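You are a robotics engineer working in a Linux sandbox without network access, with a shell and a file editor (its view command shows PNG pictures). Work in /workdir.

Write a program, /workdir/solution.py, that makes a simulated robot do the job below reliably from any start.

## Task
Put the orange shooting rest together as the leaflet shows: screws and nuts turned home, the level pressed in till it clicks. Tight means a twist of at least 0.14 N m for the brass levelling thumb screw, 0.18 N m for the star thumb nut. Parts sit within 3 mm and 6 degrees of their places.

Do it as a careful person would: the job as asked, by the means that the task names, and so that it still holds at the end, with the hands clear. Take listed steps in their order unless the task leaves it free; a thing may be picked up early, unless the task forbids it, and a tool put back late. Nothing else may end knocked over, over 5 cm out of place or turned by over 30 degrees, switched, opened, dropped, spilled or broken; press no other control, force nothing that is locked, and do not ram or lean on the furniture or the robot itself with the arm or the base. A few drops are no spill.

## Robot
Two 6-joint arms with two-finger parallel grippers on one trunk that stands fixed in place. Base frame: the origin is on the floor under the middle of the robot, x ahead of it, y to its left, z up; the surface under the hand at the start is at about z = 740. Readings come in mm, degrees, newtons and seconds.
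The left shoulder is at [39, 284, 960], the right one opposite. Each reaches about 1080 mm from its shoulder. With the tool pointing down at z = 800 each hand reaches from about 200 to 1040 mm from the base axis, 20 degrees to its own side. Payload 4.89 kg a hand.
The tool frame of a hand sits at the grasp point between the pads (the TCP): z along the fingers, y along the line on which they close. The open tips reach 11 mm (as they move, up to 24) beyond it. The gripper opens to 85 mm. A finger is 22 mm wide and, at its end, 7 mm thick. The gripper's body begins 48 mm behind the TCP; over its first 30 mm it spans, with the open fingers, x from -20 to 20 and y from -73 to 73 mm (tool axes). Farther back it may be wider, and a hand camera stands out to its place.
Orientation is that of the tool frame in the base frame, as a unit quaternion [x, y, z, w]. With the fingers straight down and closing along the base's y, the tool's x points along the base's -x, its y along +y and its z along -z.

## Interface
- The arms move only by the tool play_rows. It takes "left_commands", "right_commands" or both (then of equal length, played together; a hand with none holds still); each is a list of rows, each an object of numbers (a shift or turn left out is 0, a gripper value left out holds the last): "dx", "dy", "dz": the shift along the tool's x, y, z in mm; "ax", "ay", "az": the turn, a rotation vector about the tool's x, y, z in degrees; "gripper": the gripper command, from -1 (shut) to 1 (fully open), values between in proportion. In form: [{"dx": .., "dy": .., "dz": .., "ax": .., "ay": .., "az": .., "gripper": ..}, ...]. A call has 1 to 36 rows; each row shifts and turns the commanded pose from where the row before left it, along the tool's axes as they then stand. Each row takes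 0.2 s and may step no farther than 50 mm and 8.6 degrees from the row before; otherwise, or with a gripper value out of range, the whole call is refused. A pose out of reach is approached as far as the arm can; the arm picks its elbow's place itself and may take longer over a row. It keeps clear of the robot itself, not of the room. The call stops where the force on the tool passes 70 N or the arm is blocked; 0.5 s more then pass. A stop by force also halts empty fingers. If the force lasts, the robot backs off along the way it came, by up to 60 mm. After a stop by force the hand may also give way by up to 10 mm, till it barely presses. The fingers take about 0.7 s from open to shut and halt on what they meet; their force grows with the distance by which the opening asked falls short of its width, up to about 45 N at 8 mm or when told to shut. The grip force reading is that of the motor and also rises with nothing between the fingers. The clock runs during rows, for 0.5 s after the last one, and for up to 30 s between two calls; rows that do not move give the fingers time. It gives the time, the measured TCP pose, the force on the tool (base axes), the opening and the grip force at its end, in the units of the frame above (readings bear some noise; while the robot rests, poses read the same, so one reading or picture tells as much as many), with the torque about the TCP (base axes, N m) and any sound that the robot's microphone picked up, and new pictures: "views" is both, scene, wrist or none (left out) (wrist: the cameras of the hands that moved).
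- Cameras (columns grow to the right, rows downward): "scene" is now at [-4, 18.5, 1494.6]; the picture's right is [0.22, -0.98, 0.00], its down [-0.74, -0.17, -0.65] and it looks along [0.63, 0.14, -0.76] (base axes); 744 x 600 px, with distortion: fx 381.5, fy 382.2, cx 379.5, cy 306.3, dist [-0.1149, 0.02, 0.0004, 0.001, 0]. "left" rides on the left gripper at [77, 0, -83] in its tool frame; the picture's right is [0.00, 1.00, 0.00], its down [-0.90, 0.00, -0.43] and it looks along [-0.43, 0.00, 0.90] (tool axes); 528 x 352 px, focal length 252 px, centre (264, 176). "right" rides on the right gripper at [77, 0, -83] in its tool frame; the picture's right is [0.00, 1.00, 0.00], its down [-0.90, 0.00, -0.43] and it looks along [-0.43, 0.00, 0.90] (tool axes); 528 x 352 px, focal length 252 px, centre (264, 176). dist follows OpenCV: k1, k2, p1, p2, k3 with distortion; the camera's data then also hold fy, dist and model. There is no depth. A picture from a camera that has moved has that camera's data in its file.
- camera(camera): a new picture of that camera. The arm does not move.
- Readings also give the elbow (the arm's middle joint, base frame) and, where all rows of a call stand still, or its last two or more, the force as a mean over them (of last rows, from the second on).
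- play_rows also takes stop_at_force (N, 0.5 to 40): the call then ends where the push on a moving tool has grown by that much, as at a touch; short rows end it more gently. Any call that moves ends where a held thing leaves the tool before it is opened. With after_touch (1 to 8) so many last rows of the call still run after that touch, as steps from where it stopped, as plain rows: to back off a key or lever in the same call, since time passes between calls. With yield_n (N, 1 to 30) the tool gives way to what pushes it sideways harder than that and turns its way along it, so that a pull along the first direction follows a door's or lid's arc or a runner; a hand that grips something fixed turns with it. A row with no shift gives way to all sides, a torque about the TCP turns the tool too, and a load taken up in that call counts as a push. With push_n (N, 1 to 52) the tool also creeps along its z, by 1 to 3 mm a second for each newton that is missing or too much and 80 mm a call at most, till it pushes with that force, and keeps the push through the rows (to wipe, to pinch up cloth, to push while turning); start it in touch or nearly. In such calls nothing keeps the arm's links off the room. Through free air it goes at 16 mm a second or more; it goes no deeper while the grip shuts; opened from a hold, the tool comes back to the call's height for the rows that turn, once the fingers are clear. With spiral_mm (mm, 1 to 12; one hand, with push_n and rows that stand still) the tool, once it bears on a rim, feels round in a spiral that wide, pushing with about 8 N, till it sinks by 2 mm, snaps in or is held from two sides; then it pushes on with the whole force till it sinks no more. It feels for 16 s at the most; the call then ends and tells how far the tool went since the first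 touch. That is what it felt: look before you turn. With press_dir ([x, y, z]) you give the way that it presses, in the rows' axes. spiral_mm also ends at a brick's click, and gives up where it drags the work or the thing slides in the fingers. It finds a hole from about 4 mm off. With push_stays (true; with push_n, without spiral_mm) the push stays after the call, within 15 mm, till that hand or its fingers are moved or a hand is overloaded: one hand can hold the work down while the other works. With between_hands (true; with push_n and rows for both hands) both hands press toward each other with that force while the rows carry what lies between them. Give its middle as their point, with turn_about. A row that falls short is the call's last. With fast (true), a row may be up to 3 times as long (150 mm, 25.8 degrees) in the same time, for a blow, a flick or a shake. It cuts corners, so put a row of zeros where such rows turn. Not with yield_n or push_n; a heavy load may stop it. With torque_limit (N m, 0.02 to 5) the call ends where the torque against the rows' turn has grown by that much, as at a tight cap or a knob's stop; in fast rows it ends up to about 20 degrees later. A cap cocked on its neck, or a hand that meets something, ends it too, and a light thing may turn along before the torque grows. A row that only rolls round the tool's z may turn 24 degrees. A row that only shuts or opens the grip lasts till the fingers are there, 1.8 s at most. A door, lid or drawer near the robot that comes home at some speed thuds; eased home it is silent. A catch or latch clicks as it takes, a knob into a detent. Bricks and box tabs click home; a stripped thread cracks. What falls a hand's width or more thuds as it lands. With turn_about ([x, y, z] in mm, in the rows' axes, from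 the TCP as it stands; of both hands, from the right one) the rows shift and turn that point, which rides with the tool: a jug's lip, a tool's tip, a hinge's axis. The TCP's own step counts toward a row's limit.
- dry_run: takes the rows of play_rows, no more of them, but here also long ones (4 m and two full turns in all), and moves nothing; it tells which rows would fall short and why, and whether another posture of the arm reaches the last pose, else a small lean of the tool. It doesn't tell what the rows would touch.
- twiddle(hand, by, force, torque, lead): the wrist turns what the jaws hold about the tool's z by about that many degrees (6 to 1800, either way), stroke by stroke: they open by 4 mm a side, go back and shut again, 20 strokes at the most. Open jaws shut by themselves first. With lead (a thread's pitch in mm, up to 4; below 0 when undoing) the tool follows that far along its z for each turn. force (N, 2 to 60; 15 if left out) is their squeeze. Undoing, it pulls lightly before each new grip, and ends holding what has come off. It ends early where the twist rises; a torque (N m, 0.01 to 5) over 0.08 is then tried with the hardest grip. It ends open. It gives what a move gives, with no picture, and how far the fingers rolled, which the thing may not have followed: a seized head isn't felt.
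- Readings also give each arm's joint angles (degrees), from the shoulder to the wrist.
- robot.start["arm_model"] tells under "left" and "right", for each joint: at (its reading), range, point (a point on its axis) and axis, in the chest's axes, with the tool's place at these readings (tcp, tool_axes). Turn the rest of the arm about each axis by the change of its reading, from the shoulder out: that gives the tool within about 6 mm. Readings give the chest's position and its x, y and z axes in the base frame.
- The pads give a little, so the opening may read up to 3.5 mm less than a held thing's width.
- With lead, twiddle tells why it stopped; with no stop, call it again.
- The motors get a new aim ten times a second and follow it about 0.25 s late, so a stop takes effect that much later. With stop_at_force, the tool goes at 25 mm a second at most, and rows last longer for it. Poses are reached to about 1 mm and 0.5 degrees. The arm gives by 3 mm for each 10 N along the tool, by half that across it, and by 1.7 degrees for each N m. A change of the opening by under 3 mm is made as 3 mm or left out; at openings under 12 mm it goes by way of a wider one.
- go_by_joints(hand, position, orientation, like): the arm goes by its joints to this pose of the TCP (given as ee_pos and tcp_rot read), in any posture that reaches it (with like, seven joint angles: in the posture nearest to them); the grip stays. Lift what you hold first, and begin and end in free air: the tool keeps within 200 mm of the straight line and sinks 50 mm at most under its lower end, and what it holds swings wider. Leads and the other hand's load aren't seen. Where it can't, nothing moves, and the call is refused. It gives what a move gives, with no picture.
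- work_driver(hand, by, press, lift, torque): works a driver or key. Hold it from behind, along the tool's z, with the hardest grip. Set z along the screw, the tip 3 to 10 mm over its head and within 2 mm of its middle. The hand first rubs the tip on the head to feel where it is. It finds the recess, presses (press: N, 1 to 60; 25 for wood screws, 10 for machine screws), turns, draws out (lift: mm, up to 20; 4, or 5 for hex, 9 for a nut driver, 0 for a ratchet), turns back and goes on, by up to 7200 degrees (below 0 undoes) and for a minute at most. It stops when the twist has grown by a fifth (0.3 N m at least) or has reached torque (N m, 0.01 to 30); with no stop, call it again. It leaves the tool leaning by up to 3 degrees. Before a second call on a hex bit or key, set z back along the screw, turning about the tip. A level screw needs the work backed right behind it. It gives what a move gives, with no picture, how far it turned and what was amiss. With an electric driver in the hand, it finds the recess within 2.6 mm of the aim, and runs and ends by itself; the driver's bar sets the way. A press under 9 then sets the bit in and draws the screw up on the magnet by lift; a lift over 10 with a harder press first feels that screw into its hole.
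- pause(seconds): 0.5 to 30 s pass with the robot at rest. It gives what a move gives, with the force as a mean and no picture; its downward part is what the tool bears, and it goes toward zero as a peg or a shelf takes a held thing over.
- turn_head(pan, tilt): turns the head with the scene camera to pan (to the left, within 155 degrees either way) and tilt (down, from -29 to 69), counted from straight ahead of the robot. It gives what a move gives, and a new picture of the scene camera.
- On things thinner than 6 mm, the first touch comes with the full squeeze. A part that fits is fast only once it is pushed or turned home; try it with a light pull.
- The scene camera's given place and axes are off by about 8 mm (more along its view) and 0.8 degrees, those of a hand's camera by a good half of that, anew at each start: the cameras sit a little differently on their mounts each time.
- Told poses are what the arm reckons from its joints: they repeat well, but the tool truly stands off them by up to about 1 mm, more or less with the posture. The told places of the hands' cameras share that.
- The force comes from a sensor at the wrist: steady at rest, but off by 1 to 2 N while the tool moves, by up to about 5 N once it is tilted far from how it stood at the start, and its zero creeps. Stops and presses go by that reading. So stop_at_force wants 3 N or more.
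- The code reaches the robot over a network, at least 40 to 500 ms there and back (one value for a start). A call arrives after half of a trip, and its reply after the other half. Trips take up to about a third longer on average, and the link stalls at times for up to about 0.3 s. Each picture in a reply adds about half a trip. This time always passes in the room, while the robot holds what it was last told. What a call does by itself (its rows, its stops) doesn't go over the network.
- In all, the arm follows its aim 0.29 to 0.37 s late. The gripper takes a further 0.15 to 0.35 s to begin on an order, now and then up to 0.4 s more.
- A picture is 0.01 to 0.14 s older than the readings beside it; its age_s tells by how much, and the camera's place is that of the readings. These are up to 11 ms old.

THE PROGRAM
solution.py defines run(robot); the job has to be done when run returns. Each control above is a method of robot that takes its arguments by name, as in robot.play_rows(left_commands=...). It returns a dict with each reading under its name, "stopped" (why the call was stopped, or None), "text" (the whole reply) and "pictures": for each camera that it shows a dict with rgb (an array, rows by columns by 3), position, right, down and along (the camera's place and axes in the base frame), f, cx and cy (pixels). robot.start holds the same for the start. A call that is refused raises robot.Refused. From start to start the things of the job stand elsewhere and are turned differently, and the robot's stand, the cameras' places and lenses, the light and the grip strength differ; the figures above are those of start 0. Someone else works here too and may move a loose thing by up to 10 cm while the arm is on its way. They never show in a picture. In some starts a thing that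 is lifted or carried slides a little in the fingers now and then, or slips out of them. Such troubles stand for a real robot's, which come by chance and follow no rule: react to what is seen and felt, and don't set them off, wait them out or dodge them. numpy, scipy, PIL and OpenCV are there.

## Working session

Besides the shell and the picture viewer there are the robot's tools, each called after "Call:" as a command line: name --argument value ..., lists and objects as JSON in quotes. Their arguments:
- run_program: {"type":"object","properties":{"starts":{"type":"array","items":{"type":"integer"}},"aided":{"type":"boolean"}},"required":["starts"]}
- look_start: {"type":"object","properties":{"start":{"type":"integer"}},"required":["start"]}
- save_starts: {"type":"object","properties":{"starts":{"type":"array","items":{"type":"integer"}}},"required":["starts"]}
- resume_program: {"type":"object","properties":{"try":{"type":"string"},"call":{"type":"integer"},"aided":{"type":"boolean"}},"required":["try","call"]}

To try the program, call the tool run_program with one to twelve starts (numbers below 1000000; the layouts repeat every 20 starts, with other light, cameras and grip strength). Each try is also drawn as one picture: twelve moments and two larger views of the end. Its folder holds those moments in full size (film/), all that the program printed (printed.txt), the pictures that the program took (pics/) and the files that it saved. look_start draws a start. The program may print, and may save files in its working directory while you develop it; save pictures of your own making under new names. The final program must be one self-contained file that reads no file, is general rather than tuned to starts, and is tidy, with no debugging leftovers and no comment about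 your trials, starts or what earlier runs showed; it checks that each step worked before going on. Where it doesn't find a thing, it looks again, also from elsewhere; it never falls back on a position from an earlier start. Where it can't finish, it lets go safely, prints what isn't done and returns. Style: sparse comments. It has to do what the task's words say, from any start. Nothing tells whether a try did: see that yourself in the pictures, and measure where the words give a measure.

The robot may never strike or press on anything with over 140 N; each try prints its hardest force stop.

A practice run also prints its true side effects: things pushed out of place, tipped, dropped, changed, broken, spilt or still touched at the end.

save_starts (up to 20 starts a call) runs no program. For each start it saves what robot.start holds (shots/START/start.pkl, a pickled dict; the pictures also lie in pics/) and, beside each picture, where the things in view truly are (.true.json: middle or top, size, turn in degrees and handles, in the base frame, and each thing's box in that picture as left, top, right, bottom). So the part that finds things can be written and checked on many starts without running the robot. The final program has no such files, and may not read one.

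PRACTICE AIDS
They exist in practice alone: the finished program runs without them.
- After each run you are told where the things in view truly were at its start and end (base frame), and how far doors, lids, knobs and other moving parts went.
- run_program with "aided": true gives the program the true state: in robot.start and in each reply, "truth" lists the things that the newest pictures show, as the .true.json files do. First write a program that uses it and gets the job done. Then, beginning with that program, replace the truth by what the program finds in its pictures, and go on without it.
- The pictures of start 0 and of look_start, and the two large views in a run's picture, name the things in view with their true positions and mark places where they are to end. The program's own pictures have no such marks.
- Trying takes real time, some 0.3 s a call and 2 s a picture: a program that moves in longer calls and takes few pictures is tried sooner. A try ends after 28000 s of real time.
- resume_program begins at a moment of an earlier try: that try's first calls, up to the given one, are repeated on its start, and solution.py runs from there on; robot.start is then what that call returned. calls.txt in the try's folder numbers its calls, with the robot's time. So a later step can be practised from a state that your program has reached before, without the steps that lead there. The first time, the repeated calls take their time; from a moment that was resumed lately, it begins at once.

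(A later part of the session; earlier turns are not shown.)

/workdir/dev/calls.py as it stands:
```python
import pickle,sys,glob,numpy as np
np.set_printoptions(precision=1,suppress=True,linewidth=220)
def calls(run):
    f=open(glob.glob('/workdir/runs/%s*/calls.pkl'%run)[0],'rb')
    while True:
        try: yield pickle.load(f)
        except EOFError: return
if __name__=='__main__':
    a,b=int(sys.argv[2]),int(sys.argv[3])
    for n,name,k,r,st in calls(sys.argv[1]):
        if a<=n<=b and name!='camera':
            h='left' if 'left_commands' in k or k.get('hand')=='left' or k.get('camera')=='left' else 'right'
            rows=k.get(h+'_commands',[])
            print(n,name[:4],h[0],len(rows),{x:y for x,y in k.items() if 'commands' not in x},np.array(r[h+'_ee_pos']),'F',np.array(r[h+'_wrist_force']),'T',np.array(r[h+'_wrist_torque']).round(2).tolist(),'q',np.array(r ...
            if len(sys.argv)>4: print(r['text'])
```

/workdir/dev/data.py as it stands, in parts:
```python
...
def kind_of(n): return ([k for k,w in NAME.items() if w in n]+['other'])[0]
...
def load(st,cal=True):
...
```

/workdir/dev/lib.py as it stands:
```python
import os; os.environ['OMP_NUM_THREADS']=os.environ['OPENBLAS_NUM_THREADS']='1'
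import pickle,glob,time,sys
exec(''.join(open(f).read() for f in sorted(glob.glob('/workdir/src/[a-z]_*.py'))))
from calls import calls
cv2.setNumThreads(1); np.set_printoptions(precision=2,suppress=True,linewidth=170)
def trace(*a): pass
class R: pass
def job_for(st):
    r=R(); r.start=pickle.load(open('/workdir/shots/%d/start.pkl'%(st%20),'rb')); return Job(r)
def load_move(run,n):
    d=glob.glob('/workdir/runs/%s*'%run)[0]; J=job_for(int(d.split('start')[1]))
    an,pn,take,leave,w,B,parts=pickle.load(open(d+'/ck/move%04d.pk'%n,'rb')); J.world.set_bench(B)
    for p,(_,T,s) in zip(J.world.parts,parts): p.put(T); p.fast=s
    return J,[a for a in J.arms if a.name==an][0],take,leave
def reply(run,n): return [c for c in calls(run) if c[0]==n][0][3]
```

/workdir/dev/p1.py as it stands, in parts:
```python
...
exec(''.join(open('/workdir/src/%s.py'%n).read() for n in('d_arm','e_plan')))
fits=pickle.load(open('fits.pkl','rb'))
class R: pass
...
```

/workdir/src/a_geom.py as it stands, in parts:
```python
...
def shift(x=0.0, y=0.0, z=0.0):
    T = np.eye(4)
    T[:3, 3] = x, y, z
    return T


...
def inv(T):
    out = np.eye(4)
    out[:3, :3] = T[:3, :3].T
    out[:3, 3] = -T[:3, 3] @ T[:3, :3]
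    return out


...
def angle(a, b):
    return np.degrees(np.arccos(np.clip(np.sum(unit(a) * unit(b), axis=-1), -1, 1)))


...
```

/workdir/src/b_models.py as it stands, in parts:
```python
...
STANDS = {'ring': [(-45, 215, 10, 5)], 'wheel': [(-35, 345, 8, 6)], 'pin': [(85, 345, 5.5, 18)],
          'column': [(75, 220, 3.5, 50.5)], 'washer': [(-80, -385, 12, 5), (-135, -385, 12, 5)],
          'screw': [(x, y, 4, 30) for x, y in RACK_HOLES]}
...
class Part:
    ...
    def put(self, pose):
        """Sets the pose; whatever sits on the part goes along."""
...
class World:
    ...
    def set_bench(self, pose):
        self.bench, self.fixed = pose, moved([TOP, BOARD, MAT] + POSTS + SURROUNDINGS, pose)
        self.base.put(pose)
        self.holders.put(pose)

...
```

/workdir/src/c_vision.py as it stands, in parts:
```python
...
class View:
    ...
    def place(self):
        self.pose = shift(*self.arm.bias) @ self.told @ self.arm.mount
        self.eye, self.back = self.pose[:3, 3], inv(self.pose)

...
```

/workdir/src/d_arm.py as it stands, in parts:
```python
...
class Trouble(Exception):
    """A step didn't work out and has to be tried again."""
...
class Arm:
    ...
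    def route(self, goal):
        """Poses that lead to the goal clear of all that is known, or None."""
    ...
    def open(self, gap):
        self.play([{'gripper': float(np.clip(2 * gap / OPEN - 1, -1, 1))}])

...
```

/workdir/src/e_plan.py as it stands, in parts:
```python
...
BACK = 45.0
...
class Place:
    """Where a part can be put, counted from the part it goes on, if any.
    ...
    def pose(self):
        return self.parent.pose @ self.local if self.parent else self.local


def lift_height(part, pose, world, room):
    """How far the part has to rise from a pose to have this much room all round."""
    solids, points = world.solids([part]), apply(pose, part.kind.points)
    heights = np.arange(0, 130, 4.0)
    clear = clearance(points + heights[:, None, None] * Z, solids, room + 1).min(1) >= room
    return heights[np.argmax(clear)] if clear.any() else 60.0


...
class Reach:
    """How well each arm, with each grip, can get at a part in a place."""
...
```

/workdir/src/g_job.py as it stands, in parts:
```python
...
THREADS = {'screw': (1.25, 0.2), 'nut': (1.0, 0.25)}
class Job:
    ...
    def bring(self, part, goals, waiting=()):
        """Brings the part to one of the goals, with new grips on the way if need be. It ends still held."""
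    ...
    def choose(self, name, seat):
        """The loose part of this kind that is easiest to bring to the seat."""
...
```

```bash
cd /workdir/dev && cat > p3.py <<'E'
from lib import *
from data import kind_of
fits=pickle.load(open('fits.pkl','rb'))
def world_for(st):
    J=job_for(st); W=J.world; W.set_bench(pickle.load(open('cal.pkl','rb'))[st]['left'][1]); B=W.bench; F=dict(fits)
    for p in W.parts[2:]:
        for (s,key),T in list(F.items()):
            if s==st and kind_of(key[0])==p.name: p.put(T); del F[s,key]; break
        if p.pose is None: p.put(B@shift(*STANDS[p.name][sum(q.pose is not None and q.name==p.name for q in W.parts)][:3]))
    return J
def mock(J,out):
    W=J.world
    def find(part,*a,**k): part.views=[1]
    def go(arm,T):
        if arm.route(T) is None: raise Trouble('no route')
        arm.pose=arm.aim=T
    def take(m):
        a=m.arm; a.failures.append(m.take); a.pose=a.home; a.gap=m.grip.opening; go(a,m.take@shift(z=-BACK)); a.failures.pop()
        a.held,a.hold,a.grip,a.gap=m.part,inv(m.take)@m.part.pose,m.grip,m.grip.width; a.pose=shift(z=lift_height(m.part,m.part.pose,W,8)+6)@m.take
        out.append('%s %s w%.0f l%d t%.0f>%.0f%s'%(m.part.name[:3],a.name[0],m.grip.width,m.grip.lean,angle(m.take[:3,2],-Z),angle(m.leave[:3,2],-Z),'' if m.place.parent else ' lay'))
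    def leave(a,place,tool,checked=True):
        a.failures.append(tool); hover=max(place.depth+8,lift_height(a.held,place.pose,W,6))
        try: go(a,shift(z=hover-place.drop)@tool)
        except Trouble: a.held=None; raise
        a.failures.pop(); a.pose=shift(z=-place.drop)@tool
    def let_go(a): a.held.put(a.pose@a.hold); a.held=None
    J.lookout.find=find; J.take=take; J.leave=leave; J.let_go=let_go
def do(J,name,seat,out):
    for i in range(4):
        try:
            p=J.choose(name,seat); a=J.bring(p,[seat]); ax=a.grip.axial; J.let_go(a)
            if name in THREADS and not ax:
                r=Reach(J.arms,p,Place(seat.pose,turned=True),J.world); out.append('axial %.0f'%r.costs.min())
            break
        except Trouble as e: out.append('!!%s'%e)
    p.put(seat.pose); p.fast=True; seat.parent.riders.append(p)
if __name__=='__main__':
  for st in map(int,sys.argv[1:]):
    J=world_for(st); out=[]; mock(J,out); t=time.time(); worst=0
    for name,seat in J.seats:
        n=len(out); t1=time.time(); do(J,name,seat,out); worst=max(worst,time.time()-t1)
        if len(out)==n+1: out[-1]=out[-1].split()[0]+':'+out[-1].split()[1]+out[-1].split()[-1]
        else: out[n:]=['{'+' | '.join(out[n:])+'}']
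    print(st,' '.join(out),'%.0fs worst %.0f'%(time.time()-t,worst),flush=True)
E
(python p3.py 0 4 5 7 9 10 > /tmp/o1 2>&1 &) ; python p3.py 14 15 17 18 6 > /tmp/o2 2>&1; sleep 20; cat /tmp/o1 /tmp/o2
```

```text
0 {scr l w30 l45 t45>45 | axial 0} {scr l w30 l60 t21>60 | axial 0} {scr l w30 l60 t21>60 | axial 0} lev:lt1>0 rin:lt0>0 whe:lt0>0 col:lt1>0 cra:rt14>0 jaw:lt19>0 {jaw r w3 l0 t20>0 lay | jaw r w50 l0 t0>0} was:rt0>0 was:rt0>0 nut:lt0>0 nut:lt1>0 bag:lt1>0 pin:lt0>0 9s worst 1
4 {scr l w30 l45 t45>45 | axial 0} {scr l w30 l45 t29>45 | axial 0} {scr l w11 l0 t0>18 lay | scr l w30 l30 t42>30 | axial 0} lev:lt1>0 rin:lt0>0 whe:lt0>0 col:lt15>15 cra:rt0>0 jaw:lt0>0 jaw:rt19>0 was:rt15>15 was:rt0>0 nut:lt1>0 nut:rt0>0 {bag r w50 l0 t0>0 | !!no route | bag r w50 l0 t0>0 | !!no route | bag r w50 l30 t30>30} pin:lt30>30 16s worst 4
5 {scr l w30 l30 t42>30 | axial 0} {scr l w30 l45 t43>45 | axial 0} {scr l w30 l60 t20>60 | axial 0} lev:lt1>0 rin:lt1>0 whe:lt0>0 {!!there is no way to grip the column | !!there is no way to grip the column | !!there is no way to grip the column | !!there is no way to grip the column} cra:rt5>0 jaw:lt1>0 jaw:rt22>0 was:rt15>15 was:rt2>0 nut:lt2>0 nut:lt1>0 bag:lt1>0 pin:lt0>0 8s worst 2
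7 {scr l w30 l45 t29>45 | axial 25} {scr r w30 l60 t30>60 | axial 0} {scr l w30 l60 t12>60 | axial 0} lev:lt1>0 rin:lt0>0 whe:lt0>0 col:lt0>0 cra:rt24>0 jaw:rt1>0 jaw:rt17>0 was:rt15>15 was:rt0>0 nut:lt1>0 nut:lt0>0 bag:rt0>0 pin:lt15>15 8s worst 2
9 {scr l w30 l30 t42>30 | axial 0} {scr r w30 l30 t43>30 | axial 0} {scr l w30 l60 t19>60 | axial 0} {!!there is no way to grip the level | !!there is no way to grip the level | !!there is no way to grip the level | !!there is no way to grip the level} rin:lt1>0 whe:lt0>0 col:lt0>0 cra:rt0>0 jaw:lt16>0 jaw:rt18>0 was:rt2>0 was:rt1>0 nut:lt1>0 nut:lt1>0 bag:rt1>0 pin:lt0>0 26s worst 19
10 {scr l w30 l30 t42>30 | axial 0} {scr l w30 l30 t42>30 | axial 0} {scr l w11 l0 t0>18 lay | scr r w30 l30 t42>30 | axial 0} lev:lt16>15 rin:lt1>0 whe:lt0>0 {col l w18 l0 t0>0 | !!no route | col l w18 l0 t0>0 | !!no route | col l w18 l0 t0>0 | !!no route | col l w18 l0 t0>0 | !!no route} cra:rt3>0 jaw:rt6>15 jaw:rt24>30 was:rt2>0 was:rt3>0 nut:rt0>0 nut:rt1>0 bag:rt1>0 pin:lt0>0 14s worst 3
14 {scr l w30 l30 t44>30 | axial 0} {scr l w30 l45 t45>45 | axial 0} {scr l w30 l60 t13>60 | axial 0} {!!there is no way to grip the level | !!there is no way to grip the level | !!there is no way to grip the level | !!there is no way to grip the level} rin:lt0>0 whe:lt0>0 col:lt2>0 cra:rt5>0 jaw:lt0>0 jaw:rt0>0 was:rt15>15 was:rt0>0 nut:lt1>0 nut:rt0>0 bag:rt1>0 pin:lt15>15 23s worst 15
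15 {scr l w30 l30 t44>30 | axial 0} {scr l w30 l45 t29>45 | axial 0} {scr l w11 l0 t15>18 lay | scr r w30 l30 t42>30 | axial 0} lev:rt2>0 rin:lt1>0 whe:lt1>0 col:lt6>0 cra:rt4>0 jaw:rt18>0 jaw:rt2>30 was:rt0>0 was:rt0>0 nut:lt1>0 nut:lt0>0 bag:rt0>0 pin:lt0>0 18s worst 5
17 scr:lt4>0 {scr l w30 l75 t15>3 lay | !!no route | scr l w30 l105 t15>33 lay | !!no route | scr l w30 l90 t0>18 lay | !!no route | scr l w30 l75 t24>3 lay | scr l w30 l30 t42>30 | axial 0} {scr l w30 l120 t30>48 lay | !!no route | scr r w30 l90 t15>18 lay | scr l w30 l30 t42>30 | axial 0} lev:lt1>0 rin:lt1>0 whe:lt0>0 col:lt0>0 cra:rt0>0 jaw:rt13>15 jaw:rt15>0 was:rt14>15 was:rt2>0 nut:lt1>0 {nut r w14 l120 t59>30 lay | nut r w28 l45 t45>45 lay | nut r w28 l0 t0>0} bag:rt1>0 pin:lt15>15 26s worst 11
18 {scr l w30 l60 t11>60 | axial 0} {scr l w30 l60 t17>60 | axial 0} {scr r w30 l60 t13>60 | axial 0} lev:lt2>0 rin:lt0>0 whe:lt0>0 col:lt0>0 cra:rt7>0 jaw:lt1>0 jaw:rt14>15 was:rt0>0 was:rt0>0 nut:lt0>0 nut:lt1>0 bag:lt1>0 pin:lt0>0 9s worst 2
6 {scr l w30 l60 t18>60 | axial 0} {scr l w30 l60 t30>60 | axial 0} {scr l w30 l90 t15>18 lay | scr r w30 l30 t42>30 | axial 0} lev:lt17>15 rin:lt0>0 whe:lt0>0 col:lt0>0 cra:rt0>0 jaw:rt8>15 jaw:rt15>15 was:rt0>0 was:rt0>0 nut:lt0>0 {nut r w33 l0 t10>18 lay | nut r w28 l60 t30>60 lay | nut r w28 l0 t0>0} bag:rt1>0 pin:lt0>0 19s worst 4
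```

```bash
cd /workdir && ls && wc -l src/*.py dev/*.py && cat build.sh && cat dev/wrap.py
```

```text
__pycache__
build.sh
dev
pics
runs
shots
solution.py
src
start0
   259 src/a_geom.py
   266 src/b_models.py
   387 src/c_vision.py
   251 src/d_arm.py
   151 src/e_plan.py
   164 src/f_look.py
   346 src/g_job.py
    48 dev/base.py
    15 dev/calls.py
    34 dev/data.py
     6 dev/dbg.py
    16 dev/e1.py
    14 dev/e2.py
    22 dev/e3.py
    20 dev/e4.py
    31 dev/e5.py
    50 dev/e6.py
    15 dev/lib.py
    17 dev/m1.py
    30 dev/m2.py
    52 dev/m3.py
    29 dev/m4.py
    50 dev/m5.py
    40 dev/m6.py
    89 dev/measure.py
    20 dev/mont.py
     9 dev/moved.py
    36 dev/p1.py
     8 dev/p2.py
    44 dev/p3.py
     8 dev/q1.py
    22 dev/slides.py
     2 dev/sub.py
    11 dev/t1.py
    10 dev/t2.py
    35 dev/t3.py
    23 dev/t4.py
    23 dev/t5.py
    11 dev/t6.py
    15 dev/t7.py
    22 dev/t8.py
    12 dev/t9.py
   105 dev/wrap.py
     9 dev/x1.py
  2827 total
#!/bin/bash
# dev build: ./build.sh [LAST]
cd /workdir; (echo "import os; os.environ['OMP_NUM_THREADS']=os.environ['OPENBLAS_NUM_THREADS']='1'"; cat src/[a-z]_*.py dev/wrap.py; echo "FIRST=${1:-0}; LAST=${2:-99}"; [ -n "$3" ] && cat $3) > solution.py; python -m py_compile solution.py && echo built


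# ================= dev wrapper
import pickle,os,time,glob,traceback,copy
np.set_printoptions(precision=1,suppress=True,linewidth=200)
CALLS=open('calls.pkl','wb'); LOG=open('log.txt','w',buffering=1); os.makedirs('dbg',exist_ok=True); os.makedirs('ck',exist_ok=True)
class Spy:
    Refused=Exception
    def __init__(s,r): s.r=r; s.start=r.start; s.n=0; s.t=r.start['time']; s.truth=r.start.get('truth'); s.Refused=r.Refused; s.pics=0
    def __getattr__(s,name):
        f=getattr(s.r,name)
        def call(**k):
            try: r=f(**k)
            except s.r.Refused as e: log('REFUSED',name,e); raise
            s.n+=1; s.t=r.get('time',s.t)
            if r.get('truth'): s.truth=r['truth']
            pickle.dump((s.n,name,k,{a:b for a,b in r.items() if a not in('pictures',)},[(a.aim,a.hold if a.held else None) for a in JOB.arms]),CALLS); CALLS.flush()
            if name=='camera': s.pics+=1; return r
            h='left' if 'left_commands' in k or k.get('hand')=='left' else 'right'
            rows=k.get(h+'_commands',[]); o={a:(np.round(b,2).tolist() if isinstance(b,list) else b) for a,b in k.items() if 'commands' not in a}
            extra=' | '.join(l for l in r['text'].split('\n') if l.strip() and not re.match(r'(time|left_|right_|chest|head|truth|\w+ joints allow|stops so far)',l))
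            extra=re.sub(r'stopped in row (\d+) \(\w+ hand\):',r'STOP\1',extra).replace('the force on the tool changed by as much as was asked','touch'); extra=re.sub(r'; the commanded pose[^|]*','',extra)
            if o.get('stop_at_force') and not r['stopped']: return r
            if o or r['stopped'] or extra or "'gripper': -1" in str(rows):
                log('   .',name[:4],h[0],len(rows),o or '',np.array(r[h+'_ee_pos']),'F',np.array(r[h+'_wrist_force']),'gap',r[h+'_finger_gap'],extra[:330])
            return r
        return call
SPY=None; JOB=None
def log(*a): print('%d %.0f'%(SPY.n,SPY.t),*a,file=LOG)
def overlay(v,items,centre,k=2,box=(360,300)):
    im=cv2.resize((255*np.clip(v.image[:,:,::-1],0,1)**1.5).astype(np.uint8),None,fx=k,fy=k,interpolation=cv2.INTER_CUBIC)
    for sh,T in items:
        P,uv=v.outline(sh,T)[:2]
        for p,s in zip((uv+.5)*k-.5,v.sees(P)):
            if 0<p[0]<im.shape[1] and 0<p[1]<im.shape[0]: cv2.circle(im,(int(round(p[0])),int(round(p[1]))),1,(0,255,0) if s else (255,0,255),-1)
    c=np.clip(v.project(np.array(centre,float))[0]*k,0,v.size*k-1)
    return np.ascontiguousarray(cv2.getRectSubPix(im,box,tuple(map(float,c)))[::-1,::-1])
def shot(tag,v,sh,T,c=None):
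    im=overlay(v,[(sh,T)],apply(T,sh.centre) if c is None else c,2 if sh.radius<45 or c is not None else 1)
    cv2.putText(im,'%d %s'%(SPY.n,tag),(3,14),0,0.5,(0,255,255),1)
    n=len(os.listdir('dbg')); cv2.imwrite('dbg/%04d_%03d_%s.jpg'%(SPY.n,n,tag.replace(' ','_')),im)
NAME=dict(base='xx',holders='xx',screw='levelling',level='spirit',ring='thrust ring',wheel='height wheel',column='column',cradle='cradle',jaw='jaw',washer='washer',nut='thumb nut',bag='bag',pin='stop pin')
def truth_of(part,T):
    k=part.kind; c=apply(T,(k.shape.corners.min(0)+k.shape.corners.max(0))/2)
    ts=[t for t in SPY.truth or [] if NAME[part.name] in t['name']]
    if not ts: return ''
    t=min(ts,key=lambda t:norm(c-t['centre'])); return 'true d%s tilt %d/%.0f yaw %d'%(c-t['centre'],t['tilt'],angle(T[:3,2],Z),t['yaw'])
def brief(T):
    L=inv(JOB.world.bench)@T; return '%s tilt %.0f yaw %.0f'%(L[:3,3],angle(L[:3,2],Z),np.degrees(np.arctan2(L[1,0],L[0,0])))
def delta(T,E,frame):
    D=inv(frame)@T@inv(E)@frame; return '%s %s'%(D[:3,3],rotvec(D))
def trace(what,*a):
    if what=='reach':
        p,v,T,q=a; log('reach',p.name,'q %.2f'%q,T[:3,3]-p.pose[:3,3],truth_of(p,T)); shot('reach '+p.name,v,p.kind.shape,T)
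    elif what=='hold':
        p,v,s,f,E,fr=a; log('still',p.name,'q %.2f'%s[2],delta(s[0],E,fr),truth_of(p,s[0])); shot('still '+p.name,v,p.kind.shape,s[0])
        if f[2]>s[2]+.05: log('SLID?',p.name,'q %.2f'%f[2],delta(f[0],E,fr),truth_of(p,f[0])); shot('slid '+p.name,v,p.kind.shape,f[0])
    elif what=='guide':
        sh,v,T,q,E,fr=a; log(what,delta(T,E,fr)); shot(what,v,sh,T,fr[:3,3]+(0,0,15))
    elif what=='move':
        m,o=a; log('MOVE',m.part.name,m.arm.name,'w %.0f lean %d'%(m.grip.width,m.grip.lean),'tilt %.0f>%.0f'%(angle(m.take[:3,2],-Z),angle(m.leave[:3,2],-Z)),'from',brief(m.part.pose),'to',brief(m.place.pose),'BLOCKED by '+o.name if o else ''); pickle.dump((m.arm.name,m.part.name,m.take,m.leave,m.grip.width,JOB.world.bench,[(p.name,p.pose,p.fast) for p in JOB.world.parts]),open('ck/move%04d.pk'%SPY.n,'wb'))
    elif what=='seated':
        p,pl=a; log('SEATED',p.name,brief(p.pose),'misfit %.1f %.1f'%p.kind.misfit(p.pose,pl.pose),(inv(pl.pose)@p.pose)[:3,3],truth_of(p,p.pose))
    elif what=='kept':
        p,V,k,n=a; log('  study',p.name,'kept %.0f %.2f'%k[1:],brief(k[0]),'| anew %.0f %.2f'%n[1:],brief(n[0]),truth_of(p,k[0]))
    elif what=='trouble': log('TROUBLE',*a)
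    else: log(what,*[round(x,1) if isinstance(x,float) else x for x in a])
_rec=recognise
def recognise(kind,views,centre,span,world,thorough=True):
    T,e,q=_rec(kind,views,centre,span,world,thorough); near=min(norm(v.eye-centre) for v in views)<260
    if near:
        for v in views: shot('rec %s %.2f'%(kind.name,q),v,kind.shape,T)
    return T,e,q
def save(job,i):
    W=job.world
    st=dict(i=i,n=SPY.n,t=SPY.t,bench=W.bench,parts=[(p.name,p.pose,p.fast) for p in W.parts],arms=[(a.mount,a.bias,a.grey,a.aim) for a in job.arms],key=[a.reply[a.name+'_ee_pos'] for a in job.arms])
    pickle.dump(st,open('ck/%04d.pkl'%SPY.n,'wb')); log('=== checkpoint step',i,'call',SPY.n,'pics',SPY.pics,'cpu %.0f'%time.process_time())
def restore(job):
    r=job.robot.start; best=None
    for f in glob.glob('/workdir/runs/*/ck/*.pkl'):
        st=pickle.load(open(f,'rb')); d=abs(st['t']-r['time'])*.05+sum(norm(np.subtract(k,r[a.name+'_ee_pos'])) for k,a in zip(st['key'],job.arms))
        if best is None or d<best[0]: best=d,st,f
    d,st,f=best; SPY.n=st['n']; log('restored',f,d); job.world.set_bench(st['bench'])
    P=job.world.parts[-len(st['parts']):]
    for p,(n,T,seat) in zip(P,st['parts']): p.put(T); p.fast=seat
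    for p in P:
        if p.fast and p.name not in('base','holders'): job.world.named([s[1] for s in STEPS if s[0]==p.name][0])[0].riders.append(p)
    for a,(m,b,g,aim) in zip(job.arms,st['arms']): a.mount,a.bias,a.grey=m,b,g; a.note(r); a.aim=aim
    return st['i']
TEST=None
def run(robot):
    global SPY,JOB
    SPY=Spy(robot); job=JOB=Job(SPY)
    try:
        if robot.start['time']>1: first=restore(job)
        else:
            job.lookout.set_up(); first=FIRST
            log('bench',job.world.bench[:3,3],*[np.r_[a.mount[:3,3],rotvec(a.mount),a.bias] for a in job.arms])
        if TEST: TEST(job)
        for i,step in enumerate(job.seats):
            if first<=i<LAST:
                save(job,i); job.fit(*step)
        save(job,min(LAST,16))
        for a in job.arms: a.park()
    except Exception: log(traceback.format_exc()[-1500:]); print('FAILED')
```

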